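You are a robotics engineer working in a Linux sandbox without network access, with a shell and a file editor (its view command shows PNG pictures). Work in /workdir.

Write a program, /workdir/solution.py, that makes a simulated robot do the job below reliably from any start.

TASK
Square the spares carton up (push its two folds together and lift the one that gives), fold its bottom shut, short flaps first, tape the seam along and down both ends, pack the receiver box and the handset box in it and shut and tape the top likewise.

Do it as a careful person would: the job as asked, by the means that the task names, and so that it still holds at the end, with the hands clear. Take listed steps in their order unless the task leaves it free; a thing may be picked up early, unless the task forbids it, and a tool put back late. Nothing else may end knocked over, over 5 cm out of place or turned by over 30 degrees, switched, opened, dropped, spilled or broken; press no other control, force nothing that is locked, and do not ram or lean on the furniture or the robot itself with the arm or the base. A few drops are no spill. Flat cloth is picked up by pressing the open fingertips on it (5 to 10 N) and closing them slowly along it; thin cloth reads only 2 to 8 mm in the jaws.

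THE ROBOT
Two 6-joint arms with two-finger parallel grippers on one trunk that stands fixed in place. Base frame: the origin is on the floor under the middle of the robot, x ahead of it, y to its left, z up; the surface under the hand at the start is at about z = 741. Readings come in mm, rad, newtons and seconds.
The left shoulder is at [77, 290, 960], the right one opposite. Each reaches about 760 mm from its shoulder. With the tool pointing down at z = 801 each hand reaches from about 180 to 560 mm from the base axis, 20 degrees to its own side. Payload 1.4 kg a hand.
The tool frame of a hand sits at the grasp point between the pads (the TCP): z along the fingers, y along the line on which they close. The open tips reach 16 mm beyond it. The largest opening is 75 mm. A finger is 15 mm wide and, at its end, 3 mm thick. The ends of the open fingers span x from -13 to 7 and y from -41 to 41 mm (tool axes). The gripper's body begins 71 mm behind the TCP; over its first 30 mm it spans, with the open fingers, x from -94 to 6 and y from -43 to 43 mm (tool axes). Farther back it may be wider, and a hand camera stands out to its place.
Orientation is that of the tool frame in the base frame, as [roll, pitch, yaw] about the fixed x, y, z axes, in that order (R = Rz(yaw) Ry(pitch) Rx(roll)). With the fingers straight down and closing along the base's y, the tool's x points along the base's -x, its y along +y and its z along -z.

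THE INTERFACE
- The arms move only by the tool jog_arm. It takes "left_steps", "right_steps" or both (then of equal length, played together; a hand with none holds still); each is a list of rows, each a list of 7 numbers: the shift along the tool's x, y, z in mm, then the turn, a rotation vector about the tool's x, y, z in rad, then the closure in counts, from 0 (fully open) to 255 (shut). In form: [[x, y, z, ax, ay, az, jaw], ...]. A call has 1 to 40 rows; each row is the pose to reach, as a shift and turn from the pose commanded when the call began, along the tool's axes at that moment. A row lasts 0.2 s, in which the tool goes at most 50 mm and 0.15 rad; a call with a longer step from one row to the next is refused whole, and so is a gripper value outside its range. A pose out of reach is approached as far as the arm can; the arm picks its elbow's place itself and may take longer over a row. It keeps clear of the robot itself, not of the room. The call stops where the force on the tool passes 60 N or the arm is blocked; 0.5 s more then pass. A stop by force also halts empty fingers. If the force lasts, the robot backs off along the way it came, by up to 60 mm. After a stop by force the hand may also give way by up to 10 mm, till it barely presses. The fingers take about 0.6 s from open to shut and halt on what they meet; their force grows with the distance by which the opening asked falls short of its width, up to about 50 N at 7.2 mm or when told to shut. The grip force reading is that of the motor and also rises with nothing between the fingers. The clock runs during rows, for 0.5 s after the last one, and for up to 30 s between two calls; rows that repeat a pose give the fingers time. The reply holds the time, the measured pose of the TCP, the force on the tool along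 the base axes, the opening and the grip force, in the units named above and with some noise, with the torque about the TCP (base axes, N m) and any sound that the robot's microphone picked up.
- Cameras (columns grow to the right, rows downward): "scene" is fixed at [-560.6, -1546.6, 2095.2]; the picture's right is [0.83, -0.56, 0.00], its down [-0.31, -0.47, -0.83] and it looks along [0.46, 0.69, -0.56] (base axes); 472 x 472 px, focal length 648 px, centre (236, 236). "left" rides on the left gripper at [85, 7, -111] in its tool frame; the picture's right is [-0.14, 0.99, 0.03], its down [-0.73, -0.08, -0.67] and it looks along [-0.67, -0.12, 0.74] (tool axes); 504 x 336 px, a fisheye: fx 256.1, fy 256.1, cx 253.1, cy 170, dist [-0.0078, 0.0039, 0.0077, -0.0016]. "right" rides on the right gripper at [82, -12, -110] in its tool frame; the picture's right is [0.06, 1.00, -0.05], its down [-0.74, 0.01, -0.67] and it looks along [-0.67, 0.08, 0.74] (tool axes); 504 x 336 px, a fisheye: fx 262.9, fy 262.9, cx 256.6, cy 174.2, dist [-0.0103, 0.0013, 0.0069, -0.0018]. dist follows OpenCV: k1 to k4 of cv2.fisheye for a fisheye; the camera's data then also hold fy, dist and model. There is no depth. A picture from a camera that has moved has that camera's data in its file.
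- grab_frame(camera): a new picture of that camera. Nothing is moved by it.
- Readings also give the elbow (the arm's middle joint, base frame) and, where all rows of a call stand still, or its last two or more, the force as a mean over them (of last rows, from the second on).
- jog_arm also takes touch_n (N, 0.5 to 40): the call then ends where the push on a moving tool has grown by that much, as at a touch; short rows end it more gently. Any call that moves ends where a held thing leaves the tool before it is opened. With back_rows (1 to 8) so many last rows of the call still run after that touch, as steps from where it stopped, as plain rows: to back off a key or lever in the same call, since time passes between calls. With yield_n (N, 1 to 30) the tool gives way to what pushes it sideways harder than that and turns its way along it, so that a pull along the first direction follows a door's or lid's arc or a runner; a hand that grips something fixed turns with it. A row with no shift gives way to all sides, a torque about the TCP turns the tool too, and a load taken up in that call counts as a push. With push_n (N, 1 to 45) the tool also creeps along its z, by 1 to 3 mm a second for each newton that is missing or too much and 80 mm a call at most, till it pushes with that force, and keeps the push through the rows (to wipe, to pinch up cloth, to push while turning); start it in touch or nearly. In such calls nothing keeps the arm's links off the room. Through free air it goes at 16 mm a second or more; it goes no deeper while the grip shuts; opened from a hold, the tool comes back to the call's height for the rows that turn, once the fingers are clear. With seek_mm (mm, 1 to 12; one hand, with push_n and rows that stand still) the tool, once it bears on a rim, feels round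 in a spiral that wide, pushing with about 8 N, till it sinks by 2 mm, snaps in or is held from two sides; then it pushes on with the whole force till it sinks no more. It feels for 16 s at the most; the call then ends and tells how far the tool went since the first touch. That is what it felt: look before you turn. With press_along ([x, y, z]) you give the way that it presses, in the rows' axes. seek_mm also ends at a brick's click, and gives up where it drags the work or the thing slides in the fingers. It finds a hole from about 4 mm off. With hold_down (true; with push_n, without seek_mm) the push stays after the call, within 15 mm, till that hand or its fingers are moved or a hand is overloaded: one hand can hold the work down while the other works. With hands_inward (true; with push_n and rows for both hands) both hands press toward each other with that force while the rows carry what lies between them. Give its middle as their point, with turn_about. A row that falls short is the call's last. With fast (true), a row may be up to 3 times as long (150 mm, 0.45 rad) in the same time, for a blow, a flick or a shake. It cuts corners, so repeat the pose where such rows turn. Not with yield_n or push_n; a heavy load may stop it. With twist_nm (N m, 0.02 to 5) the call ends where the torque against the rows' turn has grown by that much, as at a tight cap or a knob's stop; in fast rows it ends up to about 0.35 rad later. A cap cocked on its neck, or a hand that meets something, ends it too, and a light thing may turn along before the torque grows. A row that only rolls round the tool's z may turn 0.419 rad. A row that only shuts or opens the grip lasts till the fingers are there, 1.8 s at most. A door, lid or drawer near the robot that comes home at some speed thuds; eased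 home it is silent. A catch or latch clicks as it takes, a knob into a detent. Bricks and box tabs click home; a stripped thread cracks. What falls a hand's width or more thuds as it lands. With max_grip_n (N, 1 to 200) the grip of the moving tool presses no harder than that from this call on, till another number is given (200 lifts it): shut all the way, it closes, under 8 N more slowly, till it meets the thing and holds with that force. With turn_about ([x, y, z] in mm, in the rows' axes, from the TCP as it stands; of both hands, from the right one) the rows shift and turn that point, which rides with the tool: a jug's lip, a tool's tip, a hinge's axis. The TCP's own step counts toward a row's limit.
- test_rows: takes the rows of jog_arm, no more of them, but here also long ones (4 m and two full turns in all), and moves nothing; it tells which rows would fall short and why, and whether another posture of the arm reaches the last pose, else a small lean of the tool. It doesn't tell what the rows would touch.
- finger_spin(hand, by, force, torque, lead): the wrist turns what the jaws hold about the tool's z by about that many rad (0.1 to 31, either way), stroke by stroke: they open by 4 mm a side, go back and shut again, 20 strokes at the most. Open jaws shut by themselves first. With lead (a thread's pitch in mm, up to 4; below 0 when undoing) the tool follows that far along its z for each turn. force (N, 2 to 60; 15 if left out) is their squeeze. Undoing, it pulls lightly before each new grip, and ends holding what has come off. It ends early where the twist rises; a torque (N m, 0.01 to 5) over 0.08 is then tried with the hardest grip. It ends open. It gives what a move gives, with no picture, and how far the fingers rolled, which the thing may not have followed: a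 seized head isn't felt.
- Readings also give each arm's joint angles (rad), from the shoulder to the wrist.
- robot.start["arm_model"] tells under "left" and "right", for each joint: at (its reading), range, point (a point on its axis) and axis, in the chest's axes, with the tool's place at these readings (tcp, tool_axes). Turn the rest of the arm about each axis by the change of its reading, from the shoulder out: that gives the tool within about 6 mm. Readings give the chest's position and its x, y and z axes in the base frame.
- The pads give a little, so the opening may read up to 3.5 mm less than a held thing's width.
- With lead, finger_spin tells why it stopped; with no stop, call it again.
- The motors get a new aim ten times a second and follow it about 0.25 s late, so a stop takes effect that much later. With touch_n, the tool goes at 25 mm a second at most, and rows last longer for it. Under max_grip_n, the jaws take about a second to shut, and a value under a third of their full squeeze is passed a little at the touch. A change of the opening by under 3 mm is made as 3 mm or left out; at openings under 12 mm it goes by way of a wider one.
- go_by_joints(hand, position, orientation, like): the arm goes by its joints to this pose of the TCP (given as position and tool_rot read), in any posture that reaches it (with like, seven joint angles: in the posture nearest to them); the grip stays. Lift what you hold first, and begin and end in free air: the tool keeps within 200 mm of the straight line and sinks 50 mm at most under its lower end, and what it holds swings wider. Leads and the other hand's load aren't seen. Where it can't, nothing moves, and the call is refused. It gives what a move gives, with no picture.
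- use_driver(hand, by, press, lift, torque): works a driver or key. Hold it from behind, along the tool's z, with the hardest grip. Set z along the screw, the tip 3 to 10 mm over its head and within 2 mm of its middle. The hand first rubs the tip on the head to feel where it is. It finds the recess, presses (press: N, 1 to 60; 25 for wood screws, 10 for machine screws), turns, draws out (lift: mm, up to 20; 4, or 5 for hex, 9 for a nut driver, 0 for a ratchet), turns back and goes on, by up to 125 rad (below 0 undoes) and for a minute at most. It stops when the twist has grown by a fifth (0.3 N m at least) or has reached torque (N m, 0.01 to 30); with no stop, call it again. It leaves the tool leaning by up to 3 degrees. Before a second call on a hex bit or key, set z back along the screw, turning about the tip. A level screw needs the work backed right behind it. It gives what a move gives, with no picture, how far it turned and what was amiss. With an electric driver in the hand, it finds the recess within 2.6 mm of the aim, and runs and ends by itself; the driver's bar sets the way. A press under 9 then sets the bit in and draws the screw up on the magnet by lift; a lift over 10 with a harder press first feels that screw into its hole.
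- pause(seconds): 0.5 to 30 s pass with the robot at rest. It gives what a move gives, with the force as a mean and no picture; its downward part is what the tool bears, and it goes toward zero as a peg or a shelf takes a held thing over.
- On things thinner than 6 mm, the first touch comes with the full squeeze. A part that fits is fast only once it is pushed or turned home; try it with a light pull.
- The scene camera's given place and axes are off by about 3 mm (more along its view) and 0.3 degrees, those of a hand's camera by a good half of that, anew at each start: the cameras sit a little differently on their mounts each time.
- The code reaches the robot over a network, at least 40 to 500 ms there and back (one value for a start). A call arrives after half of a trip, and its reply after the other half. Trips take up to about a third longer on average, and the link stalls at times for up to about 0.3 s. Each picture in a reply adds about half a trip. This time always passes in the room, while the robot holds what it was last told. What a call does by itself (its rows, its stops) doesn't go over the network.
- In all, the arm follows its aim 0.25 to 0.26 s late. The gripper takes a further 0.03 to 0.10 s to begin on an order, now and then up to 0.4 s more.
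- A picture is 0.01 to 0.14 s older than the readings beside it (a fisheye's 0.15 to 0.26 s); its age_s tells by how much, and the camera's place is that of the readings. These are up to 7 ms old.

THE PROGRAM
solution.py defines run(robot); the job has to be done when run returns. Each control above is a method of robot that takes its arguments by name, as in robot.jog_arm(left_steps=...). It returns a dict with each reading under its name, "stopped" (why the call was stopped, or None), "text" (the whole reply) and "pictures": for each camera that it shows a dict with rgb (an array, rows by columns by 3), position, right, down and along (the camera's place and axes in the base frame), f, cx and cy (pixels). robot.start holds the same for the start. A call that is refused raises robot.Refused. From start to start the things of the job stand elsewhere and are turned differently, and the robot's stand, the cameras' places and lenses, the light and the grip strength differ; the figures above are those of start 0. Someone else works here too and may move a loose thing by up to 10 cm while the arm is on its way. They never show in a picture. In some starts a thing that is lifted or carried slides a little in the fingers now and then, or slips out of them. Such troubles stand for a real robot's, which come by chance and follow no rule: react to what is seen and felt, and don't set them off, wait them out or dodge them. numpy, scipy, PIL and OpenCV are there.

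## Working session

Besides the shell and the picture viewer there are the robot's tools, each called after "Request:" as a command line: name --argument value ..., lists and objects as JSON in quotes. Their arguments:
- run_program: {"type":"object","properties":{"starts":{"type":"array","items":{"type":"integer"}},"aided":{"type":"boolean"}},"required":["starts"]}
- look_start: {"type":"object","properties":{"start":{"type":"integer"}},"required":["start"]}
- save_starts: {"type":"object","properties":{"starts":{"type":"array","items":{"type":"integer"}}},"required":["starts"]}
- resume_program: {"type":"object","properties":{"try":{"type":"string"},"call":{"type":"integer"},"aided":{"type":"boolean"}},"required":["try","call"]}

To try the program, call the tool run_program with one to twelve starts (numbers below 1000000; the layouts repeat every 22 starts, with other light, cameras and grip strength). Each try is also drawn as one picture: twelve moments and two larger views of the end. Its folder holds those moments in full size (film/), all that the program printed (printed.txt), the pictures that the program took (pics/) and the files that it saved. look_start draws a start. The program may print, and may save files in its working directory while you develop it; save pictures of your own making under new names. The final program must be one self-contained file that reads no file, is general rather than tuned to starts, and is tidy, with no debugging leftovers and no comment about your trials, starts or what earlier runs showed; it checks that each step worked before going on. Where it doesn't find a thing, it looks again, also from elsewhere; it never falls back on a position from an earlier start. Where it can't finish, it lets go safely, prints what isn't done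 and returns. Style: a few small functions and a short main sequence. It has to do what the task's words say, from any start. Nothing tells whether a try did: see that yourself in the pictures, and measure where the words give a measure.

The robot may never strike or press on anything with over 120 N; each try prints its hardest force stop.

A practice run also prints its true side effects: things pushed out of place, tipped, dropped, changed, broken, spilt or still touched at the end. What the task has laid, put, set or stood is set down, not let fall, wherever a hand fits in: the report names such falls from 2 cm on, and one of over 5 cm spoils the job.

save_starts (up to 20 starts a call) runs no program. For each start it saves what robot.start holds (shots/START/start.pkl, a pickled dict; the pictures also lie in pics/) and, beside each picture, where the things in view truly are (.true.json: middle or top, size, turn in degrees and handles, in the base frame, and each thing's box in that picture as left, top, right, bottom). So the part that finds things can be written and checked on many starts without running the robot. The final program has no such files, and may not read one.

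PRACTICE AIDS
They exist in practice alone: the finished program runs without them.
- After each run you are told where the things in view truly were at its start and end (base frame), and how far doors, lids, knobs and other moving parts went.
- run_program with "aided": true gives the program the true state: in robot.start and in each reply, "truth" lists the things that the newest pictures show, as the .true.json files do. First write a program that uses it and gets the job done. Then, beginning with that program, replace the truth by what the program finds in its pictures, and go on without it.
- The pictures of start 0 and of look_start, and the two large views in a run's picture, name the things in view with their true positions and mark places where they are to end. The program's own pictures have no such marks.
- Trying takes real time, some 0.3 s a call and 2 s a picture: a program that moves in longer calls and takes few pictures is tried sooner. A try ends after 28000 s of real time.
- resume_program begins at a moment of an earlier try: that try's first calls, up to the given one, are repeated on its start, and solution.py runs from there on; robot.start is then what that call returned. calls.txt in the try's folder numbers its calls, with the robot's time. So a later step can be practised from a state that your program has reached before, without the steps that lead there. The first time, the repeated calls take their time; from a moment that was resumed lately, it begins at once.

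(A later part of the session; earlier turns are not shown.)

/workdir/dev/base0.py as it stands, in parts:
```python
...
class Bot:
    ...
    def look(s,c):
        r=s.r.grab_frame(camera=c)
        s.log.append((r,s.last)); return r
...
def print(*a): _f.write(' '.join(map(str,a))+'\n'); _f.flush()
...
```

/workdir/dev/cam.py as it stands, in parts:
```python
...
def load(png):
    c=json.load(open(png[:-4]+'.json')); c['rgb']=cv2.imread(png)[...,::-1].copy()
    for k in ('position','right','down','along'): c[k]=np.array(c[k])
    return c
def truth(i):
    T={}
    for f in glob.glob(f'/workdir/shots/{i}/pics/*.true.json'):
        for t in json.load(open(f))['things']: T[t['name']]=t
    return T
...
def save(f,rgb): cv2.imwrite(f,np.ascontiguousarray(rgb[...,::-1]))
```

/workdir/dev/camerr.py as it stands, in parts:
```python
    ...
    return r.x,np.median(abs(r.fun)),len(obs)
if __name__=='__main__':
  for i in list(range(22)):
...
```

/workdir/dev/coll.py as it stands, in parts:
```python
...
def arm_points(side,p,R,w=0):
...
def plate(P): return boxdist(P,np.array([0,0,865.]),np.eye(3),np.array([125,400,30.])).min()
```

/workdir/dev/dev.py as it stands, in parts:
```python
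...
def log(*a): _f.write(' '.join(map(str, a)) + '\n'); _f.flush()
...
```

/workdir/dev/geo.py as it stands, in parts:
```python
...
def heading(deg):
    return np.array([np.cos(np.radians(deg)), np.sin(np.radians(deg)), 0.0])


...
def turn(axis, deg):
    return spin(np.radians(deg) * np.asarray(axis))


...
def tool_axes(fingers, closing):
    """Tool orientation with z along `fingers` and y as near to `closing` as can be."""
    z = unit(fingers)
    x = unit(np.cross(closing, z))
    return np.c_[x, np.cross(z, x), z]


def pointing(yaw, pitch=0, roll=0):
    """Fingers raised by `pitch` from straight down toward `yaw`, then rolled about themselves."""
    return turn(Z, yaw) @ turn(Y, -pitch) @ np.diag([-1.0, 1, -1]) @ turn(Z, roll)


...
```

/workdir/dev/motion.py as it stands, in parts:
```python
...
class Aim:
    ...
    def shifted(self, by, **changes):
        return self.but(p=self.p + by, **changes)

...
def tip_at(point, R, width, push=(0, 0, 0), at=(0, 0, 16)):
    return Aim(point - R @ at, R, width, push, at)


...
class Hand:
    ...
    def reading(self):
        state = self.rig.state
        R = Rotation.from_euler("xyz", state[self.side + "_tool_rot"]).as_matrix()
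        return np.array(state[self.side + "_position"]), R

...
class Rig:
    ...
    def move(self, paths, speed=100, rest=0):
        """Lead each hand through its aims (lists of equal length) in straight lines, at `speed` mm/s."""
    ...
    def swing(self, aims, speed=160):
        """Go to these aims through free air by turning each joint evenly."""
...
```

```bash
cd /workdir && cat dev/dev.py dev/build.py dev/last.sh dev/PARTS dev/m.py dev/sheet.py dev/cam.py dev/coll.py
```

```text
# ---------------- dev only ----------------
import pickle, base64, builtins, traceback
np.set_printoptions(precision=1, suppress=True, linewidth=250)
_f = open('log.txt', 'w')
def log(*a): _f.write(' '.join(map(str, a)) + '\n'); _f.flush()
def _short(n): return n.replace('spares carton', 'c').replace(' flap', '').replace(' bottom', 'B').replace(' top', 'T').replace(' wall','W').replace('c ','').replace('front','f').replace('back','b').replace('left','l').replace('right','r')
class Spy:
    def __init__(s, robot, n=0):
        s.r, s.n, s.start, s.Refused, s.rig = robot, n, robot.start, robot.Refused, None
        s.T = {t['name']: t for t in robot.start.get('truth', [])}; s.states = {}; s.rec = []
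    def __getattr__(s, name):
        def call(**kw):
            r = getattr(s.r, name)(**kw); s.n += 1
            s.T.update({t['name']: t for t in r.get('truth', [])})
            s.rec.append((s.n, name, {k: v for k, v in r.items() if k != 'pictures'}, {c: {k: v for k, v in p.items()} for c, p in r.get('pictures', {}).items()}))
            o = [f'#{s.n} {name[:4]}', kw.get('camera', r.get('time', ''))]
            if s.rig is not None:
                if 'left_position' in r:
                    s.rig.state = r
                    for h in (s.rig.left, s.rig.right):
                        if h.side + '_steps' in kw:
                            a = h.now(); o += [h.side[0].upper(), h.aim.tip.round(), 'e', a.tip - h.aim.tip, np.degrees(rotvec(a.R @ h.aim.R.T)).round(), 'w%.0f' % h.width()]
                s.snap()
            ex = ' | '.join(l for l in r['text'].split('\n') if not l.startswith(('time:', 'left_', 'right_', 'chest ', 'right joints allow', 'left joints allow', 'taken')))
            if ex: o += ['TEXT', ex]
            log(*o)
            t = sorted(f"{_short(t['name'])}={t['now']:.0f}" for t in r.get('truth', []) if 'now' in t and abs(t['now']) > 2 and 'back wall' not in t['name'])
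            t += [f"{t['name'][:3]}{[int(x) for x in t['centre']]}y{t['yaw']:.0f}t{t['tilt']}" for t in r.get('truth', []) if t['name'] in SHOW]
            if t and t != s.__dict__.get('_t'): log('        ', *t); s._t = t
            return r
        return call
    def snap(s):
        rig = s.rig; robot, state = rig.robot, rig.state
        rig.robot, rig.state = None, {k: v for k, v in state.items() if k not in ('pictures', 'truth', 'text')}
        s.states[s.n] = _dumps(rig); rig.robot, rig.state = robot, state
SHOW = ['spares carton']
import io
class _P(pickle.Pickler):
    def persistent_id(s, o):
        return o.__name__ if isinstance(o, type) and globals().get(o.__name__) is o and o.__module__ == __name__ else None
class _U(pickle.Unpickler):
    def persistent_load(s, n): return globals()[n]
def _dumps(o):
    b = io.BytesIO(); _P(b).dump(o); return b.getvalue()
def run(robot):
    spy = Spy(robot, RESUME_N)
    try:
        if RESUME:
            rig = _U(io.BytesIO(base64.b64decode(RESUME))).load(); rig.robot = spy
        else:
            rig = Rig(spy)
        spy.rig = rig
        main(rig)
    except Exception:
        log(traceback.format_exc()); builtins.print(traceback.format_exc()[-600:])
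    if spy.rig is not None: spy.snap()
    pickle.dump(spy.states, open('states.pkl', 'wb')); pickle.dump(spy.rec, open('rec.pkl', 'wb'))
#!/usr/bin/env python3
"""build.py main.py [try call]"""
import sys,pickle,base64,glob,os
os.chdir('/workdir/dev')
parts=[p for p in open('PARTS').read().split()]
src=''.join(open(p).read() for p in parts)+open('dev.py').read()
if len(sys.argv)>2:
    d=glob.glob(f'../runs/{sys.argv[2]}*')[0]; n=int(sys.argv[3])
    st=pickle.load(open(d+'/states.pkl','rb'))[n]
    src+=f'RESUME_N={n}\nRESUME={base64.b64encode(st)!r}\n'
else: src+='RESUME_N=0\nRESUME=None\n'
src+=open(sys.argv[1]).read()
compile(src,'solution.py','exec'); open('../solution.py','w').write(src)
#!/bin/bash
# last.sh nlog npics cols scale : tail of the newest run's log, sheet of its last pictures
cd /workdir; R=$(ls -d runs/* | tail -1); date; echo $R; tail -n ${1:-30} $R/log.txt | cut -c1-220 | sed 's/\. / /g; s/\.\]/]/g; s/  */ /g; s/\[ /[/g'
[ "${2:-0}" -gt 0 ] && dev/sheet.py v/a.png ${3:-3} ${4:-1} $(ls $R/pics/*.png | tail -n $2); true
geo.py motion.py
def main(rig):
    L,Rh=rig.left,rig.right; T=rig.robot.T; look=lambda c='scene':rig.robot.grab_frame(camera=c)
    c=T['spares carton']; a=c['yaw']; u=heading(a); o=np.array(c['centre']); o[2]=c['foot_top_z'][0]
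    stop=tip_at(o-120*u,pointing(a,50,-90),0); push=tip_at(o+265*u,pointing(a,-8),50,at=(7,0,16))
    rig.swing({L:stop.shifted(60*Z),Rh:push.shifted(60*Z)})
    rig.move({L:stop.but(push=-2*Z),Rh:push.but(push=-2*Z)})
    rig.move({L:stop.shifted(22*u,push=-3*Z),Rh:push.shifted(-25*u,push=-1*Z)},50)
    rig.move({L:L.aim.but(push=-4*Z+12*u),Rh:Rh.aim.but(push=-12*u)},50)
    def fold(deg,tilt,f,r=140,down=8):
        t=np.radians(deg); return tip_at(o+u*(102+r*np.cos(t))+Z*(r*np.sin(t)-down),pointing(a,tilt),50,f,(7,0,16))
    rig.move({Rh:fold(15,-8,-12*u)},30)
    rig.move({Rh:fold(30,-8,-6*u,down=12),L:L.aim.but(push=-4*Z+6*u)},40)
    look()
    rig.move({Rh:fold(50,-8,-3*u,down=16),L:L.aim.but(push=-3*Z+3*u)},40)
    rig.move({Rh:[fold(70,0,-2*u,down=20),fold(90,10,-2*u,down=20)]},40)
    look()
    rig.move({Rh:fold(108,25,-2*u-3*Z,down=20)},40)
    look()
    rig.move({L:stop.shifted(-70*u+15*Z)},60)
    for d in (120,130,140):
        rig.move({Rh:fold(d,25,-3*Z,down=18)},40)
    look()
    rig.move({Rh:[fold(125,25,0*Z,down=10),fold(110,20,0*Z,down=10),fold(95,15,0*Z,down=10),fold(70,10,0*Z,down=0),fold(70,10,0*Z,down=-40)]},50)
    look()
#!/usr/bin/env python3
"""sheet.py out cols scale files...  (hand cams turned upright)"""
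import sys
from PIL import Image, ImageDraw
out,cols,sc=sys.argv[1],int(sys.argv[2]),float(sys.argv[3]); fs=sys.argv[4:]
ims=[]
for f in fs:
    crop=None
    if '@' in f: f,c=f.split('@'); crop=tuple(map(int,c.split(',')))
    im=Image.open(f).convert('RGB')
    if f.endswith('_left.png') or f.endswith('_right.png'): im=im.rotate(180)
    if crop: im=im.crop(crop)
    im=im.resize((int(im.width*sc),int(im.height*sc)),Image.LANCZOS)
    ImageDraw.Draw(im).text((3,3),'/'.join(f.split('/')[-3::2]),fill=(255,255,0),stroke_width=1,stroke_fill=(0,0,0))
    ims.append(im)
rows=[ims[i:i+cols] for i in range(0,len(ims),cols)]
W=Image.new('RGB',(max(sum(i.width for i in r) for r in rows),sum(max(i.height for i in r) for r in rows)))
y=0
for r in rows:
    x=0
    for i in r: W.paste(i,(x,y)); x+=i.width
    y+=max(i.height for i in r)
W.save(out)
import numpy as np, cv2, json, glob, pickle
def project(c,P):
    d=np.asarray(P,float)-np.asarray(c['position'])
    x,y,z=d@np.asarray(c['right']),d@np.asarray(c['down']),d@np.asarray(c['along'])
    if c.get('model')=='fisheye':
        r=np.hypot(x,y)+1e-9; t=np.arctan2(r,z); k=c['dist']
        s=t*(1+k[0]*t**2+k[1]*t**4+k[2]*t**6+k[3]*t**8)/r
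        return np.stack([c['cx']+c['f']*x*s,c['cy']+c['fy']*y*s],-1)
    return np.stack([c['cx']+c['f']*x/z,c['cy']+c['f']*y/z],-1)
def ray(c,uv):
    uv=np.asarray(uv,float)
    x=(uv[...,0]-c['cx'])/c['f']; y=(uv[...,1]-c['cy'])/c.get('fy',c['f']); z=np.ones_like(x)
    if c.get('model')=='fisheye':
        rd=np.hypot(x,y)+1e-9; t=rd.copy(); k=c['dist']
        for _ in range(8): t=rd/(1+k[0]*t**2+k[1]*t**4+k[2]*t**6+k[3]*t**8)
        x,y,z=x/rd*np.sin(t),y/rd*np.sin(t),np.cos(t)
    d=x[...,None]*np.asarray(c['right'])+y[...,None]*np.asarray(c['down'])+z[...,None]*np.asarray(c['along'])
    return d/np.linalg.norm(d,axis=-1,keepdims=True)
def load(png):
    c=json.load(open(png[:-4]+'.json')); c['rgb']=cv2.imread(png)[...,::-1].copy()
    for k in ('position','right','down','along'): c[k]=np.array(c[k])
    return c
def truth(i):
    T={}
    for f in glob.glob(f'/workdir/shots/{i}/pics/*.true.json'):
        for t in json.load(open(f))['things']: T[t['name']]=t
    return T
def start(i): return pickle.load(open(f'/workdir/shots/{i}/start.pkl','rb'))
def ortho(c,o,ex,ey,w,h,s):
    u,v=np.meshgrid((np.arange(w)-w/2)/s,(h/2-np.arange(h))/s)
    uv=(project(c,np.array(o)+u[...,None]*np.array(ex)+v[...,None]*np.array(ey))-0.5).astype(np.float32)
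    return cv2.remap(c['rgb'],uv[...,0],uv[...,1],cv2.INTER_CUBIC)
def save(f,rgb): cv2.imwrite(f,np.ascontiguousarray(rgb[...,::-1]))
from geo import *
np.set_printoptions(precision=1,suppress=True,linewidth=220)
def seg(a,b,n=6): return np.linspace(a,b,n)
def hand_points(w):
    P=[]
    front=[(7,16,3),(11,0,5),(14,-15,8),(20,-40,18),(20,-62,23)]
    back=[(-7,16,3),(-15,0,5),(-25,-15,7),(-46,-46,12),(-68,-58,16),(-92,-62,20)]
    for s in(1,-1):
        for e in(front,back):
            for a,b in zip(e,e[1:]):
                for k in(0,1): P+=list(seg([a[0],s*(w/2+k*a[2]),a[1]],[b[0],s*(w/2+k*b[2]),b[1]],4))
    for z in(-71,-101):
        for y in(-43,0,43): P+=list(seg([-94,y,z],[6,y,z],5))
    for z in(-125,-150,-175,-195):
        for a in range(0,360,45): P.append(np.array([-44,0,z])+31*heading(a))
    P+=list(seg([-10,0,-122],[85,0,-122],6))
    for y in(-27,0,27): P+=[[104,y,-120],[87,y,-101],[87,y,-139],[69,y,-120]]
    return np.array(P,float)
_H={}
def arm_points(side,p,R,w=0):
    q,room=inverse(side,p,R); L=links(side,q)
    if w not in _H: _H[w]=hand_points(w)
    P=[p+_H[w]@R.T]
    o,M=L[3]
    P.append(o+np.array([np.array([74,0,z])+32*heading(a) for z in(40,92) for a in range(0,360,45)]+[np.array([36*np.cos(a),y,36*np.sin(a)]) for y in(-36,36) for a in np.arange(8)*np.pi/4])@M.T)
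    o,M=L[2]
    P.append(o+np.array([[x,y,60+z] for x in range(0,240,40) for y in(-25,25) for z in(-25,25)])@M.T)
    return np.vstack(P),q,room
def boxdist(P,c,R,half):
    d=np.abs((P-c)@R)-half
    return np.linalg.norm(np.maximum(d,0),axis=-1)+np.minimum(d.max(-1),0)
def plate(P): return boxdist(P,np.array([0,0,865.]),np.eye(3),np.array([125,400,30.])).min()
```

```bash
cd /workdir && ls runs && ls runs/005_start18 runs/007_start18 && cat runs/007_start18/calls.txt | cut -c1-150 | tail -20 && python3 -c "
import json
for t in json.load(open('shots/18/pics/000_scene.true.json'))['things']: print(t)
" | cut -c1-420
```

```text
003_start0
004_start0
005_start18
006_start18
007_start18
008_start19
009_start19
010_start19
011_start19
013_start19
runs/005_start18:
calls.txt
film
film.png
pics
printed.txt
solution.py

runs/007_start18:
calls.txt
film
film.png
log.txt
pics
printed.txt
solution.py
13 17.9 s jog_arm
14 19.6 s jog_arm
15 19.7 s grab_frame
16 22.1 s jog_arm
17 24.4 s jog_arm
18 26.6 s jog_arm
19 28.9 s jog_arm
20 29.0 s grab_frame
21 29.2 s grab_frame
22 29.5 s grab_frame
23 31.0 s jog_arm
24 32.7 s jog_arm
25 34.4 s jog_arm
26 34.5 s grab_frame
27 36.5 s jog_arm
28 39.7 s jog_arm
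29 41.4 s pause
30 47.0 s pause
31 72.7 s pause
32 72.8 s grab_frame
{'name': 'spares carton', 'centre': [400.0, -87.0, 737.0], 'size': [200.0, 101.0, 4.0], 'yaw': -86.0, 'tilt': 0, 'foot_top_z': [735.0, 738.0]}
{'name': 'receiver box', 'centre': [541.0, 118.0, 754.0], 'size': [120.0, 56.0, 38.0], 'yaw': 78.0, 'tilt': 0, 'foot_top_z': [735.0, 773.0], 'box': [162, 199, 221, 247]}
{'name': 'spares carton inside', 'top': [355.0, -90.0, 808.0], 'size': [188.0, 128.0], 'yaw': -86.0}
{'name': 'handset box', 'centre': [370.0, 162.0, 751.0], 'size': [141.0, 52.0, 31.0], 'yaw': 178.0, 'tilt': 0, 'foot_top_z': [735.0, 766.0], 'box': [106, 240, 164, 305]}
{'name': 'spares carton back wall', 'centre': [408.0, -227.0, 745.0], 'moves': 'turns', 'axis': [-1.0, -0.06, 0.0], 'pivot': [414.0, -327.0, 743.0], 'now': 178.0, 'shut_open': [90.0, 0.0], 'box': [261, 289, 374, 361]}
{'name': 'spares carton back bottom flap', 'centre': [322.0, -232.0, 745.0], 'handles': [[297.0, -266.0, 745.0]], 'moves': 'turns', 'axis': [0.06, -1.0, 0.0], 'pivot': [358.0, -230.0, 745.0], 'now': 0.0, 'shut_open': [90.0, 0.0], 'box': [250, 329, 360, 391]}
{'name': 'spares carton front bottom flap', 'centre': [314.0, -93.0, 737.0], 'handles': [[284.0, -62.0, 737.0]], 'moves': 'turns', 'axis': [-0.06, 1.0, 0.0], 'pivot': [349.0, -90.0, 737.0], 'now': 0.0, 'shut_open': [90.0, 0.0], 'box': [183, 330, 278, 370]}
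{'name': 'spares carton left wall', 'centre': [398.0, -57.0, 743.0], 'moves': 'turns', 'axis': [-1.0, -0.06, 0.0], 'pivot': [402.0, -127.0, 744.0], 'now': 2.0, 'shut_open': [90.0, 0.0], 'box': [196, 273, 277, 327]}
{'name': 'spares carton left bottom flap', 'centre': [316.0, -62.0, 743.0], 'handles': [[290.0, -86.0, 744.0]], 'moves': 'turns', 'axis': [0.06, -1.0, 0.03], 'pivot': [351.0, -60.0, 743.0], 'now': 0.0, 'shut_open': [90.0, 0.0], 'box': [183, 307, 260, 356]}
{'name': 'spares carton back top flap', 'centre': [494.0, -222.0, 745.0], 'handles': [[522.0, -220.0, 745.0]], 'moves': 'turns', 'axis': [-0.06, 1.0, 0.0], 'pivot': [459.0, -224.0, 745.0], 'now': 0.0, 'shut_open': [90.0, 0.0], 'box': [279, 282, 380, 317]}
{'name': 'spares carton front top flap', 'centre': [486.0, -82.0, 737.0], 'handles': [[513.0, -80.0, 737.0]], 'moves': 'turns', 'axis': [0.06, -1.0, 0.0], 'pivot': [450.0, -84.0, 737.0], 'now': 0.0, 'shut_open': [90.0, 0.0]}
{'name': 'spares carton left top flap', 'centre': [480.0, -52.0, 743.0], 'handles': [[507.0, -50.0, 743.0]], 'moves': 'turns', 'axis': [-0.06, 1.0, -0.03], 'pivot': [445.0, -54.0, 743.0], 'now': 0.0, 'shut_open': [90.0, 0.0], 'box': [215, 250, 279, 290]}
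{'name': 'carton leaflet', 'centre': [798.0, -151.0, 868.0], 'size': [420.0, 193.0, 265.0], 'yaw': -107.0, 'tilt': 0, 'foot_top_z': [735.0, 1000.0], 'box': [249, 51, 462, 258]}
```

View /workdir/start0/pics/000_scene.png

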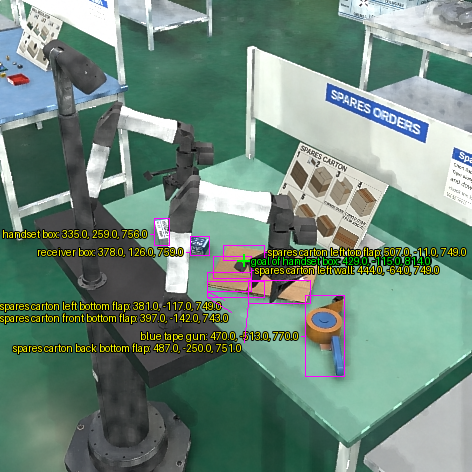

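View /workdir/runs/007_start18/film.png

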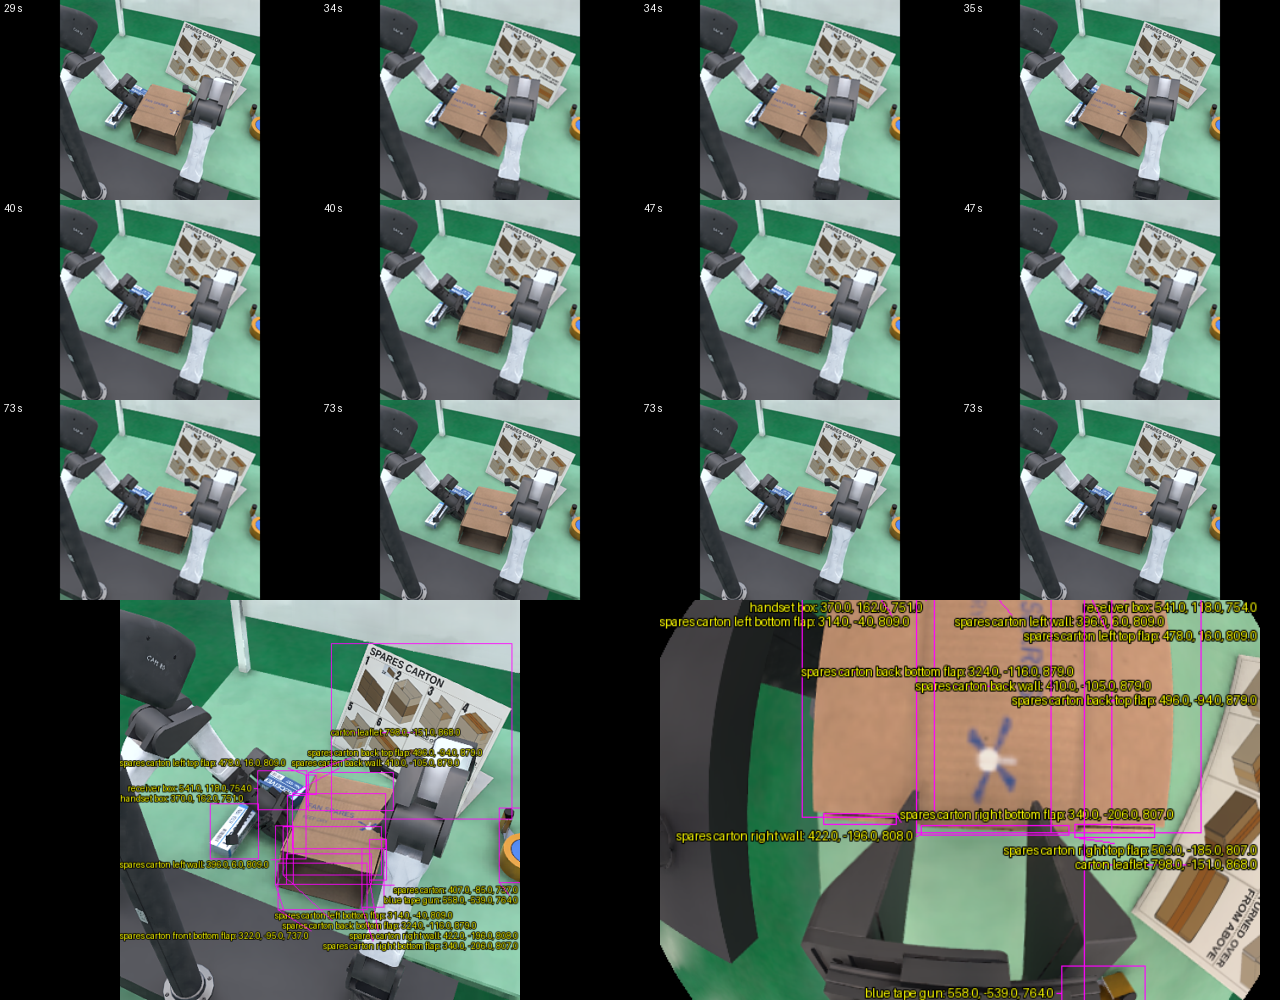

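```bash
cd /workdir && tail -n 45 runs/007_start18/solution.py | cut -c1-200; tail -n 30 runs/007_start18/log.txt | cut -c1-200
```

```text
            args={}
            for h in T:
                p,R=s.cmd[h]
                args[h+'_steps']=[[*map(float,R.T@(pp-p)),*map(float,rv(R.T@RR)),s.jaw[h]] for pp,RR in P[h][a:a+40]]
                s.cmd[h]=P[h][a:a+40][-1]
            s.last=s.r.jog_arm(**args,**kw)
            if extra(s.last): print('  TEXT',extra(s.last),[k for k in s.last if not k.startswith(('left','right','chest'))])
            if s.last['stopped'] or 'short' in extra(s.last):
                print('  STOP',s.last['stopped'])
                for h in T: s.cmd[h]=s.pose(h)
                break
        for h in T:
            p,R=s.pose(h)
            print(h,'t',s.last['time'],'cmd',s.cmd[h][0],'err',p-s.cmd[h][0],np.degrees(rv(R@s.cmd[h][1].T)),'F',s.last[h+'_contact_force'],'q',s.last[h+'_joint angles'],list(s.last.get('pictures',{})
        return s.last
    def look(s,c):
        r=s.r.grab_frame(camera=c)
        s.log.append((r,s.last)); return r
Z=np.array([0,0,1.])
def tr(r): return {t['name']:t for t in r.get('truth',[])}
def show(r):
    o=[]
    for n,t in tr(r).items():
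        n=n.replace('spares carton','c').replace(' flap','').replace('bottom','B').replace('top','T')
        if 'now' in t: o.append(f"{n[2:]}={t['now']:.0f}")
        elif n in('c','blue tape gun'): o.append(f"{n[-3:]}{t['centre']} y{t['yaw']} t{t['tilt']}")
    print('    ',' '.join(sorted(o)))
_f=open('log.txt','w')
def print(*a): _f.write(' '.join(map(str,a))+'\n'); _f.flush()
def run(robot):
    b=Bot(robot)
    a=-86; u=np.array([np.cos(np.radians(a)),np.sin(np.radians(a)),0])
    o=np.array([400,-87,735.])
    RL=ori(a,50,-90); RR=ori(a,-25)
    tip=np.array([0,0,16.])
    b.cmd={'left':(o-u*100-Z*2-RL@tip,RL),'right':(o+u*85+Z*125-RR@tip,RR)}; b.jaw={'left':255,'right':70}
    def arc(ang,r=100,d=0,step=8):
        t=np.radians(ang)
        b.move(right=(o+u*(100+d+r*np.cos(t))+Z*(r*np.sin(t))-RR@tip,RR),step=step); show(b.last)
    for ang in (105,120): arc(ang,130,-12)
    arc(135,130,-12)
    show(b.look('scene'))
    arc(120,150,0); arc(90,190,0)
    show(robot.pause(seconds=1)); show(robot.pause(seconds=5)); show(robot.pause(seconds=25))
    show(b.look('scene'))
right t 31.0 cmd [ 404.26 -147.97  875.07] err [ 8.34  3.17 10.33] [ 2.23 -1.61  0.01] F [2.2, -1.7, 4.6] q [0.112, 0.428, 0.0, 1.848, 0.812, 1.1, 1.618] []
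     back B=0 back T=0 back wall=71 c[403.0, -78.0, 738.0] y-87.0 t1 front B=0 front T=0 gun[558.0, -539.0, 764.0] y61.0 t0 left B=-0 left T=0 left wall=109 right B=-0 right T=-0 right wall=109
right t 32.7 cmd [ 402.08 -116.69  862.08] err [ 8.92 -4.31 10.62] [ 0.39 -1.77 -0.65] F [-0.2, -2.7, 3.1] q [0.19, 0.438, 0.0, 1.874, 0.737, 1.136, 1.716] []
     back B=0 back T=0 back wall=56 c[403.0, -86.0, 741.0] y-87.0 t3 front B=0 front T=0 gun[558.0, -539.0, 764.0] y61.0 t0 left B=-0 left T=1 left wall=124 right B=-0 right T=-0 right wall=124
right t 34.4 cmd [400.2  -89.83 841.42] err [ 12.9  -20.47  19.38] [-0.43 -1.78 -1.81] F [-2.2, -13.1, 12.0] q [0.225, 0.461, 0.0, 1.887, 0.681, 1.157, 1.773] []
     back B=0 back T=-0 back wall=45 c[402.0, -96.0, 745.0] y-87.0 t5 front B=0 front T=0 gun[558.0, -539.0, 764.0] y61.0 t0 left B=-0 left T=3 left wall=135 right B=-0 right T=-0 right wall=135
     back B=0 back T=-0 back wall=45 c[402.0, -96.0, 745.0] y-87.0 t5 front B=0 front T=0 left B=-0 left T=3 left wall=135 right B=-0 right T=-0 right wall=135
right t 36.5 cmd [ 402.22 -118.68  879.4 ] err [-2.12 -1.52 -6.8 ] [-1.06  1.11 -0.36] F [-1.5, -1.1, -1.3] q [0.204, 0.435, 0.0, 1.868, 0.796, 1.152, 1.726] []
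     back B=0 back T=-0 back wall=53 c[403.0, -89.0, 742.0] y-87.0 t3 front B=0 front T=0 left B=-0 left T=2 left wall=127 right B=-0 right T=-0 right wall=127
right t 39.7 cmd [ 407.45 -193.5   939.5 ] err [-1.95  0.1  -7.8 ] [-0.9   1.22  0.09] F [0.3, 0.3, -1.8] q [-0.003, 0.377, 0.0, 1.702, 1.119, 1.152, 1.489] []
     back B=0 back T=-0 back wall=98 c[409.0, -78.0, 737.0] y-84.0 t0 front B=0 front T=0 gun[558.0, -539.0, 764.0] y61.0 t0 left B=-0 left T=1 left wall=82 right B=-0 right T=-0 right wall=82
     back B=0 back T=-0 back wall=98 c[409.0, -79.0, 737.0] y-84.0 t0 front B=0 front T=0 gun[558.0, -539.0, 764.0] y61.0 t0 left B=-0 left T=1 left wall=82 right B=-0 right T=-0 right wall=82
     back B=0 back T=-0 back wall=98 c[409.0, -80.0, 737.0] y-84.0 t0 front B=0 front T=0 gun[558.0, -539.0, 764.0] y61.0 t0 left B=-0 left T=1 left wall=82 right B=-0 right T=-0 right wall=82
     back B=0 back T=-0 back wall=98 c[407.0, -85.0, 737.0] y-83.0 t0 front B=0 front T=0 gun[558.0, -539.0, 764.0] y61.0 t0 left B=-0 left T=1 left wall=82 right B=-0 right T=-0 right wall=82
     back B=0 back T=-0 back wall=98 c[407.0, -85.0, 737.0] y-83.0 t0 front B=0 front T=0 gun[558.0, -539.0, 764.0] y61.0 t0 left B=-0 left T=1 left wall=82 right B=-0 right T=-0 right wall=82
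```

```bash
cd /workdir && cp dev/m.py dev/m_square.py && cat > dev/m.py <<'E'
def from007(rig):
    a=-86; u=heading(a); o=np.array([400,-87,735.])
    L,Rh=rig.left,rig.right
    L.aim=tip_at(o-u*100-Z*2,pointing(a,50,-90),0); Rh.aim=tip_at(o+u*100+Z*190,pointing(a,-25),54)
    for h in (L,Rh): h.commanded=(h.aim.p,h.aim.R); log(h.aim.p,h.reading()[0])
def main(rig):
    L,Rh=rig.left,rig.right; T=rig.robot.T; look=lambda c='scene':rig.robot.grab_frame(camera=c)
    from007(rig)
    rig.move({L:L.aim.shifted(60*Y+60*Z),Rh:Rh.aim.shifted(40*Z)})
    look()
    c=T['spares carton']; a=c['yaw']; u=heading(a); v=heading(a+90); o=np.array(c['centre']); o[2]=735
    hinge=o+20*u-50*v+144*Z
    def at(deg,r=50,p=0):
        t=np.radians(deg); return tip_at(hinge+r*(-v*np.cos(t)-Z*np.sin(t))+5*Z,pointing(a+90,p),40)
    rig.swing({Rh:at(-45)})
    for d in (25,50,75):
        rig.move({Rh:[at(x) for x in range(0,d+1,25)]},50,rest=2)
        rig.move({Rh:[at(x,55) for x in range(d,-26,-25)]},80,rest=2)
    for d in (100,125):
        rig.move({Rh:[at(x,45,max(0,x-70)) for x in range(0,d+1,25)]},50,rest=2)
        look()
        rig.move({Rh:[at(x,55,max(0,x-70)) for x in range(d,-26,-25)]},80,rest=2)
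    look()
E
dev/build.py m.py
```

```text
(no output)
```

Request:
resume_program --try "007_start18" --call 31 --aided true

```text
start 18: the program ran to its end; ended at 119 s after 16 calls; force stops 0; side effects: sp carton left bottom is still touched; picture: runs/014_start18/film.png
truly, at the start (base frame, mm): spares carton middle [400.0, -87.0, 737.0], turned -86.0 degrees; receiver box middle [541.0, 118.0, 754.0], turned 78.0 degrees; spares carton inside top [355.0, -90.0, 808.0], turned -86.0 degrees; handset box middle [370.0, 162.0, 751.0], turned 178.0 degrees; spares carton back wall middle [408.0, -227.0, 745.0], turned to 178.0 degrees (shut 90.0, open 0.0); spares carton back bottom flap middle [322.0, -232.0, 745.0], turned to 0.0 degrees (shut 90.0, open 0.0); spares carton front bottom flap middle [314.0, -93.0, 737.0], turned to 0.0 degrees (shut 90.0, open 0.0); spares carton left wall middle [398.0, -57.0, 743.0], turned to 2.0 degrees (shut 90.0, open 0.0); spares carton left bottom flap middle [316.0, -62.0, 743.0], turned to 0.0 degrees (shut 90.0, open 0.0); spares carton back top flap middle [494.0, -222.0, 745.0], turned to 0.0 degrees (shut 90.0, open 0.0); spares carton front top flap middle [486.0, -82.0, 737.0], turned to 0.0 degrees (shut 90.0, open 0.0); spares carton left top flap middle [480.0, -52.0, 743.0], turned to 0.0 degrees (shut 90.0, open 0.0); carton leaflet middle [798.0, -151.0, 868.0], turned -107.0 degrees
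truly, at the end (base frame, mm): spares carton middle [448.0, -18.0, 737.0], turned -106.0 degrees; receiver box middle [579.0, 153.0, 754.0], turned 96.0 degrees; spares carton inside top [405.0, -6.0, 808.0], turned -106.0 degrees; handset box middle [370.0, 162.0, 751.0], turned 178.0 degrees; spares carton left bottom flap middle [384.0, 62.0, 796.0], turned to 0.8 degrees (shut 90.0, open 0.0); spares carton left wall middle [464.0, 41.0, 797.0], turned to 54.3 degrees (shut 90.0, open 0.0); spares carton back bottom flap middle [343.0, -73.0, 853.0], turned to 1.6 degrees (shut 90.0, open 0.0); spares carton front bottom flap middle [364.0, 5.0, 737.0], turned to 1.2 degrees (shut 90.0, open 0.0); spares carton right bottom flap middle [330.0, -133.0, 794.0], turned to -0.0 degrees (shut 90.0, open 0.0); spares carton back wall middle [426.0, -96.0, 854.0], turned to 125.7 degrees (shut 90.0, open 0.0); spares carton right wall middle [410.0, -155.0, 794.0], turned to 54.3 degrees (shut 90.0, open 0.0); spares carton left top flap middle [543.0, 18.0, 796.0], turned to 1.5 degrees (shut 90.0, open 0.0); spares carton back top flap middle [509.0, -120.0, 854.0], turned to -0.1 degrees (shut 90.0, open 0.0)
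truly, parts that move: spares carton back wall turns from 90 (shut) to 0 (open) degrees: 178 at the start, 45 to 178 on the way, 125.7 at the end; spares carton back bottom flap turns from 90 (shut) to 0 (open) degrees: 0 at the start, 0 to 4.4 on the way, 1.6 at the end; spares carton front bottom flap turns from 90 (shut) to 0 (open) degrees: 0 at the start, 0 to 1.6 on the way, 1.2 at the end; spares carton left wall turns from 90 (shut) to 0 (open) degrees: 2 at the start, 2 to 135 on the way, 54.3 at the end; spares carton left bottom flap turns from 90 (shut) to 0 (open) degrees: 0 at the start, 0 to 0.8 on the way, 0.8 at the end; spares carton back top flap turns from 90 (shut) to 0 (open) degrees: 0 at the start, -0.2 to 0 on the way, -0.1 at the end; spares carton front top flap turns from 90 (shut) to 0 (open) degrees: 0 at the start, 0 to 0 on the way, 0 at the end; spares carton left top flap turns from 90 (shut) to 0 (open) degrees: 0 at the start, 0 to 2.7 on the way, 1.5 at the end
```

```bash
cd /workdir && dev/last.sh 40 3 3 1
```

```text
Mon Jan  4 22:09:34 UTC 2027
runs/014_start18
[392.2 25 743.3] [391.4 27.3 748.3]
[407.4 -193.5 939.5] [405.8 -193.3 931.6]
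#1 jog_ 74.3 L [393 73 793] e [1.2 -1.2 -3.8] [1 0 0] w0 R [407 -187 965] e [-2 -0.8 -8.3] [-1 1 0] w54
 lW=82 rW=82 spa[407, -85, 737]y-83t0
#2 grab scene
#3 jog_ 78.9 R [325 -115 919] e [1.1 0.4 1.6] [0 -0 -1] w39
#4 jog_ 81.4 R [315 -116 863] e [-0.2 0.7 9.3] [1 -0 -0] w39
 bB=4 lW=74 rW=74 spa[411, -66, 738]y-83t2
#5 jog_ 83.4 R [310 -117 907] e [-2.5 -1.3 -5.6] [-0 1 -0] w39
 lW=65 rW=65 spa[400, -52, 737]y-85t0
#6 jog_ 86.3 R [328 -115 846] e [-6 -0.7 3 ] [-0 1 -0] w39
 lW=50 rW=50 spa[414, -34, 737]y-94t0
#7 jog_ 88.8 R [310 -117 907] e [-2.8 -1.1 -4.9] [-0 1 -0] w39
 lW=56 rW=56 spa[414, -35, 737]y-94t0
#8 jog_ 92.3 R [347 -113 836] e [-6.9 -1.3 4.9] [-0 1 0] w39
 lW=45 rW=45 spa[444, -23, 737]y-100t0
#9 jog_ 95.1 R [310 -117 907] e [-3.7 -1.4 -5.4] [-0 1 0] w39
 lW=56 rW=56 spa[433, -26, 737]y-100t0
#10 jog_ 100.4 R [368 -110 840] e [-1.6 -1.3 -0.9] [-0 1 0] w39
 bB=2 lW=40 rW=40 spa[482, -1, 737]y-102t0
#11 grab scene
#12 jog_ 104.9 R [310 -117 907] e [-1.8 -2.7 -6.3] [-1 1 0] w39
 lW=42 rW=42 spa[472, -7, 737]y-106t0
#13 jog_ 112.4 R [385 -108 847] e [0.9 1.1 1.4] [0 0 -0] w39
 lW=40 rW=40 spa[490, 2, 737]y-101t0
#14 grab scene
#15 jog_ 118.3 R [310 -117 907] e [-1.4 -2.2 -5.1] [-1 1 0] w39
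 lW=54 rW=54 spa[448, -18, 737]y-106t0
#16 grab scene
```

View /workdir/v/a.png

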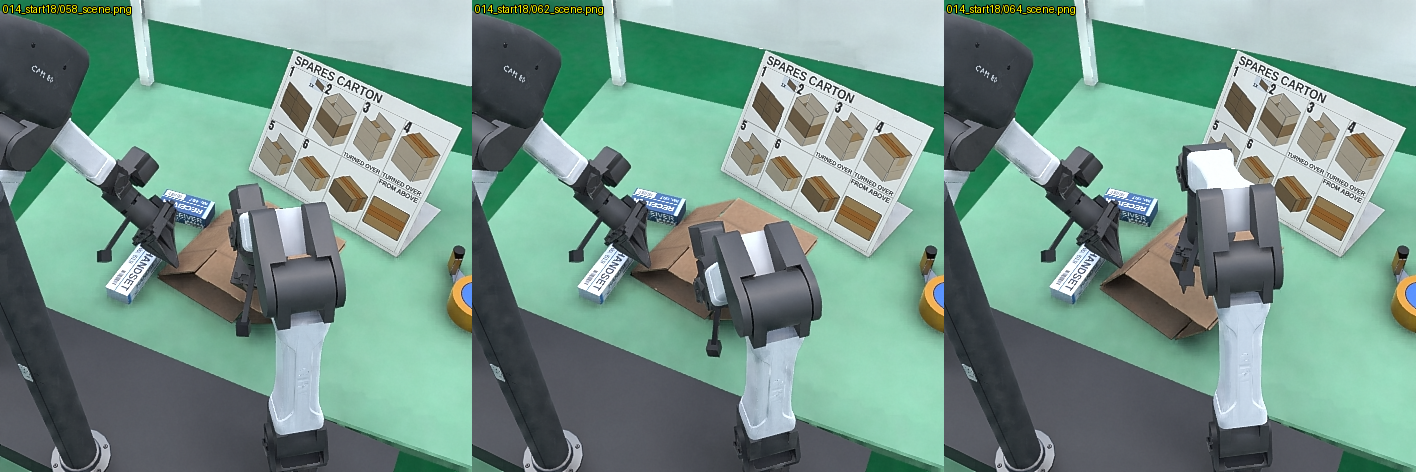

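```bash
cd /workdir && ls runs/006_start18; grep -o "left wall=[0-9]*\|^right t [0-9.]*\|F \[[^]]*\]" runs/006_start18/log.txt runs/006_start18/printed.txt -h | tr '\n' ' '; echo; grep -o "left wall=[0-9]*\|^right t [0-9.]*" runs/005_start18/printed.txt | tr '\n' ' '
```

```text
calls.txt
film
film.png
pics
printed.txt
solution.py
right t 31.2 F [-0.3, -0.8, 5.1] left wall=81 right t 32.9 F [-2.2, -2.2, 4.4] left wall=64 right t 34.6 F [-2.8, -2.1, 4.8] left wall=46 left wall=46 left wall=46 right t 67.5 F [2.0, -5.1, 6.5] left wall=58 right t 69.6 F [2.4, -2.8, 5.8] left wall=83 right t 71.6 F [2.0, -1.2, 3.1] left wall=105 right t 73.3 F [1.1, -3.2, 3.5] left wall=120 right t 75.0 F [-0.1, 1.2, 1.9] left wall=112 right t 77.0 F [-2.6, 0.6, 3.8] left wall=92 right t 79.1 F [-2.5, -1.3, 6.4] left wall=70 left wall=70 left wall=70 left wall=70 
right t 4.6 right t 5.7 right t 7.0 right t 8.2 right t 9.5 right t 10.8 right t 12.1 right t 14.6 left wall=2 right t 16.3 left wall=2 right t 17.9 left wall=2 right t 19.6 left wall=2 left wall=2 right t 22.1 left wall=2 right t 24.4 left wall=50 right t 26.6 left wall=78 right t 28.9 left wall=96 left wall=96 grep: runs/006_start18/log.txt: No such file or directory
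```

```bash
cd /workdir
cd dev && cat > t1.py <<'E'
from coll import *
def clampR(side,a,phi,beta):
    s=1 if side=='left' else -1
    return turn(Z,a+90)@turn(Y,phi)@tool_axes(-s*Y,s*X)@turn(Y,-beta)
for c,a in (((407,-85),-83),((440,-40),-90),((480,0),-90),((440,0),-90),((400,0),-90),((520,0),-90)):
  for phi0,beta in ((90,25),(105,25),(105,35),(120,35),(90,40),(105,45)):
    o=[]
    for side in('left','right'):
        s=1 if side=='left' else -1
        m=[]
        for t,z in((0,72),(22,140),(45,155),(68,150),(90,121)):
            R=clampR(side,a,phi0+t,beta); p=np.r_[c,735+z]-s*102*heading(a)-R@[0,0,16]
            P,q,room=arm_points(side,p,R,50); m.append((room,P[:,2].min()-735,plate(P)))
        o+= [np.array(m)[:,0].round(),np.min(m,0)[1:].round()]
    print(c,phi0,beta,*o)
E
python3 t1.py
```

```text
(407, -85) 90 25 [-26.   2.   2. -10. -20.] [24. 99.] [-13.   8.  15.  22.  19.] [ 24. 153.]
(407, -85) 105 25 [-16.   7.  -6. -17. -26.] [15. 97.] [ 6. 13. 20. 20.  7.] [ 15. 152.]
(407, -85) 105 35 [-18.   7.  -3. -11. -16.] [21. 69.] [15. 21. 28. 30. 11.] [ 21. 138.]
(407, -85) 120 35 [ -2.   0.  -9. -15. -17.] [18. 80.] [19. 25. 32. 14. -3.] [ 18. 147.]
(407, -85) 90 40 [-34.   5.   3.  -6. -11.] [24. 60.] [-24.  22.  28.  35.  30.] [ 24. 120.]
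(407, -85) 105 45 [-19.   6.  -3.  -9. -10.] [26. 45.] [ 5. 31. 37. 35. 14.] [ 26. 114.]
(440, -40) 90 25 [-14.  19.  16.  12.   9.] [ 24. 163.] [-15.  19.  20.  22.  23.] [ 24. 163.]
(440, -40) 105 25 [ 1. 18. 13. 10.  9.] [ 15. 162.] [ 8. 20. 21. 23. 24.] [ 15. 162.]
(440, -40) 105 35 [-4. 18. 14. 12. 12.] [ 21. 136.] [-0. 31. 32. 32. 29.] [ 21. 141.]
(440, -40) 120 35 [15. 16. 13. 12. 13.] [ 18. 149.] [25. 31. 32. 32. 10.] [ 18. 156.]
(440, -40) 90 40 [-24.  17.  17.  13.  12.] [ 24. 120.] [-26.  22.  30.  30.  30.] [ 24. 124.]
(440, -40) 105 45 [-8. 18. 14. 12. 13.] [ 26. 107.] [-7. 28. 28. 28. 26.] [ 26. 114.]
(480, 0) 90 25 [-6. 25. 24. 24. 23.] [ 24. 203.] [-6. 25. 24. 24. 23.] [ 24. 203.]
(480, 0) 105 25 [11. 25. 24. 23. 23.] [ 15. 202.] [11. 25. 24. 23. 23.] [ 15. 202.]
(480, 0) 105 35 [ 6. 24. 23. 22. 23.] [ 21. 180.] [ 6. 24. 23. 22. 23.] [ 21. 180.]
(480, 0) 120 35 [25. 23. 23. 23.  8.] [ 18. 194.] [25. 23. 23. 23.  8.] [ 18. 194.]
(480, 0) 90 40 [-16.  25.  23.  22.  22.] [ 24. 161.] [-16.  25.  23.  22.  22.] [ 24. 161.]
(480, 0) 105 45 [ 1. 23. 21. 21. 21.] [ 26. 150.] [ 1. 23. 21. 21. 21.] [ 26. 150.]
(440, 0) 90 25 [-15.  22.  24.  23.  23.] [ 24. 163.] [-15.  22.  24.  23.  23.] [ 24. 163.]
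(440, 0) 105 25 [ 3. 25. 24. 23. 23.] [ 15. 162.] [ 3. 25. 24. 23. 23.] [ 15. 162.]
(440, 0) 105 35 [-3. 24. 22. 22. 22.] [ 21. 140.] [-3. 24. 22. 22. 22.] [ 21. 140.]
(440, 0) 120 35 [18. 23. 22. 22. 18.] [ 18. 153.] [18. 23. 22. 22. 18.] [ 18. 153.]
(440, 0) 90 40 [-25.  18.  23.  21.  21.] [ 24. 122.] [-25.  18.  23.  21.  21.] [ 24. 122.]
(440, 0) 105 45 [-9. 22. 20. 20. 21.] [ 26. 110.] [-9. 22. 20. 20. 21.] [ 26. 110.]
(400, 0) 90 25 [-24.  15.  24.  23.  22.] [ 24. 123.] [-24.  15.  24.  23.  22.] [ 24. 123.]
(400, 0) 105 25 [-7. 25. 23. 22. 22.] [ 15. 122.] [-7. 25. 23. 22. 22.] [ 15. 122.]
(400, 0) 105 35 [-13.  23.  22.  21.  22.] [21. 99.] [-13.  23.  22.  21.  22.] [21. 99.]
(400, 0) 120 35 [ 9. 22. 21. 21. 22.] [ 18. 113.] [ 9. 22. 21. 21. 22.] [ 18. 113.]
(400, 0) 90 40 [-36.  11.  22.  20.  20.] [24. 83.] [-36.  11.  22.  20.  20.] [24. 83.]
(400, 0) 105 45 [-19.  22.  19.  19.  20.] [26. 69.] [-19.  22.  19.  19.  20.] [26. 69.]
(520, 0) 90 25 [ 3. 25. 24. 24. 23.] [ 24. 243.] [ 3. 25. 24. 24. 23.] [ 24. 243.]
(520, 0) 105 25 [20. 25. 24. 23. 23.] [ 15. 242.] [20. 25. 24. 23. 23.] [ 15. 242.]
(520, 0) 105 35 [14. 25. 23. 23. 20.] [ 21. 220.] [14. 25. 23. 23. 20.] [ 21. 220.]
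(520, 0) 120 35 [25. 24. 23. 23. -7.] [ 18. 234.] [25. 24. 23. 23. -7.] [ 18. 234.]
(520, 0) 90 40 [-7. 26. 24. 22. 22.] [ 24. 201.] [-7. 26. 24. 22. 22.] [ 24. 201.]
(520, 0) 105 45 [ 9. 24. 22. 21. 14.] [ 26. 191.] [ 9. 24. 22. 21. 14.] [ 26. 191.]
```

```bash
cd /workdir/dev && ls ../v | head -50; cat > layouts.py <<'E'
from cam import *
from geo import *
import sys
def rect(c,yaw,a0,a1,b):
    u,v=heading(yaw)[:2],heading(yaw+90)[:2]; c=np.array(c[:2])
    return np.array([c+a0*u-b*v,c+a1*u-b*v,c+a1*u+b*v,c+a0*u+b*v])
def alltruth(i):
    T={}
    for d in glob.glob('/workdir/shots/*'):
        n=int(d.split('/')[-1])
        if n%22==i: T.update(truth(n))
    return T
if __name__=='__main__':
  ims=[]; s=0.2
  for i in range(22):
    T=alltruth(i); im=np.full((200,290,3),255,np.uint8)
    px=lambda P:np.round(np.c_[(550-P[:,1])*s,(980-P[:,0])*s]).astype(np.int32)
    for y in range(-800,501,100): cv2.line(im,*px(np.array([[0,y],[1000,y]])).tolist(),(170,170,170) if y==0 else (232,232,232))
    for x in range(0,1000,100): cv2.line(im,*px(np.array([[x,-900],[x,550]])).tolist(),(170,170,170) if x==500 else (232,232,232))
    o=[i]
    for n,col in(('spares carton',(190,130,70)),('receiver box',(0,0,200)),('handset box',(0,160,160)),('blue tape gun',(255,100,0)),('carton leaflet',(90,90,90))):
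        if n not in T: continue
        t=T[n]; a,b=t['size'][0]/2,t['size'][1]/2
        P=rect(t['centre'],t['yaw'],-100,240,120) if n=='spares carton' else rect(t['centre'],t['yaw'],-a,a,b)
        cv2.polylines(im,[px(P)],True,col); cv2.circle(im,px((P[1:2]+P[2:3])/2)[0].tolist(),2,col,-1)
        o+=[n[:3],[int(x) for x in t['centre'][:2]],int(t['yaw'])]
    print(*o)
    cv2.putText(im,str(i),(3,15),0,.5,(0,0,0)); im[:,-1]=0; im[-1]=0; ims.append(im)
  ims+=[ims[0]*0]*3
  save('../v/layouts.png',np.vstack([np.hstack(ims[i:i+5]) for i in range(0,25,5)]))
E
python3 layouts.py
```

```text
a.png
b.png
s0.png
scenes0.png
scenes1.png
scenes2.png
scenes3.png
0 spa [463, -87] -50 rec [378, 126] 130 han [335, 259] -109 blu [470, -513] 56
1 spa [530, -70] -137 rec [657, 108] 4 han [475, 170] 89
2 rec [329, 79] 125 han [567, 162] -49 blu [491, -517] 31
3 spa [496, -247] -101 rec [484, -4] -72 han [613, 5] 144
4 spa [360, -103] -82 rec [351, 235] -173 han [502, 103] 174 blu [540, -496] 19
5 spa [544, -252] -98 rec [484, -12] 19 han [663, 89] -134
6 spa [492, -257] -92 rec [612, -33] 74 han [620, 138] 0
7 spa [390, -77] -94 rec [427, 192] -82 han [577, 160] -27
8 spa [463, -204] -98 rec [382, 45] 90 han [602, -14] -68
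9 spa [450, -85] -69 rec [386, 134] -41 han [598, 100] 53 blu [591, -473] -16
10 spa [491, -192] -87 rec [450, 197] -121 han [440, 0] -95
11 spa [513, -141] -122 rec [459, 185] -13 han [582, 79] 7
12 spa [524, -95] -111 rec [343, 121] 98 han [472, 122] 85
13 spa [424, -281] 25 rec [518, -39] 68 han [356, -39] -100 blu [443, -619] 30
14 spa [425, -78] -108 rec [475, 101] -59 han [638, 96] -160 blu [472, -540] 44
15 spa [449, -185] -76 rec [375, 235] 150 han [457, 122] 174
16 spa [378, -114] -26 rec [277, 82] 80 han [429, 195] -11 blu [580, -513] 46
17 spa [468, -112] -122 rec [656, 91] 177 han [401, 180] 81
18 spa [400, -87] -86 rec [541, 118] 78 han [370, 162] 178 car [798, -151] -107
19 spa [430, 17] -74 rec [424, 266] -47 han [661, 218] 143 blu [503, -358] 2
20 spa [493, -108] -78 rec [354, 100] -170 han [568, 137] -28
21 spa [469, -154] -85 rec [401, 78] -115 han [555, 38] 174
```

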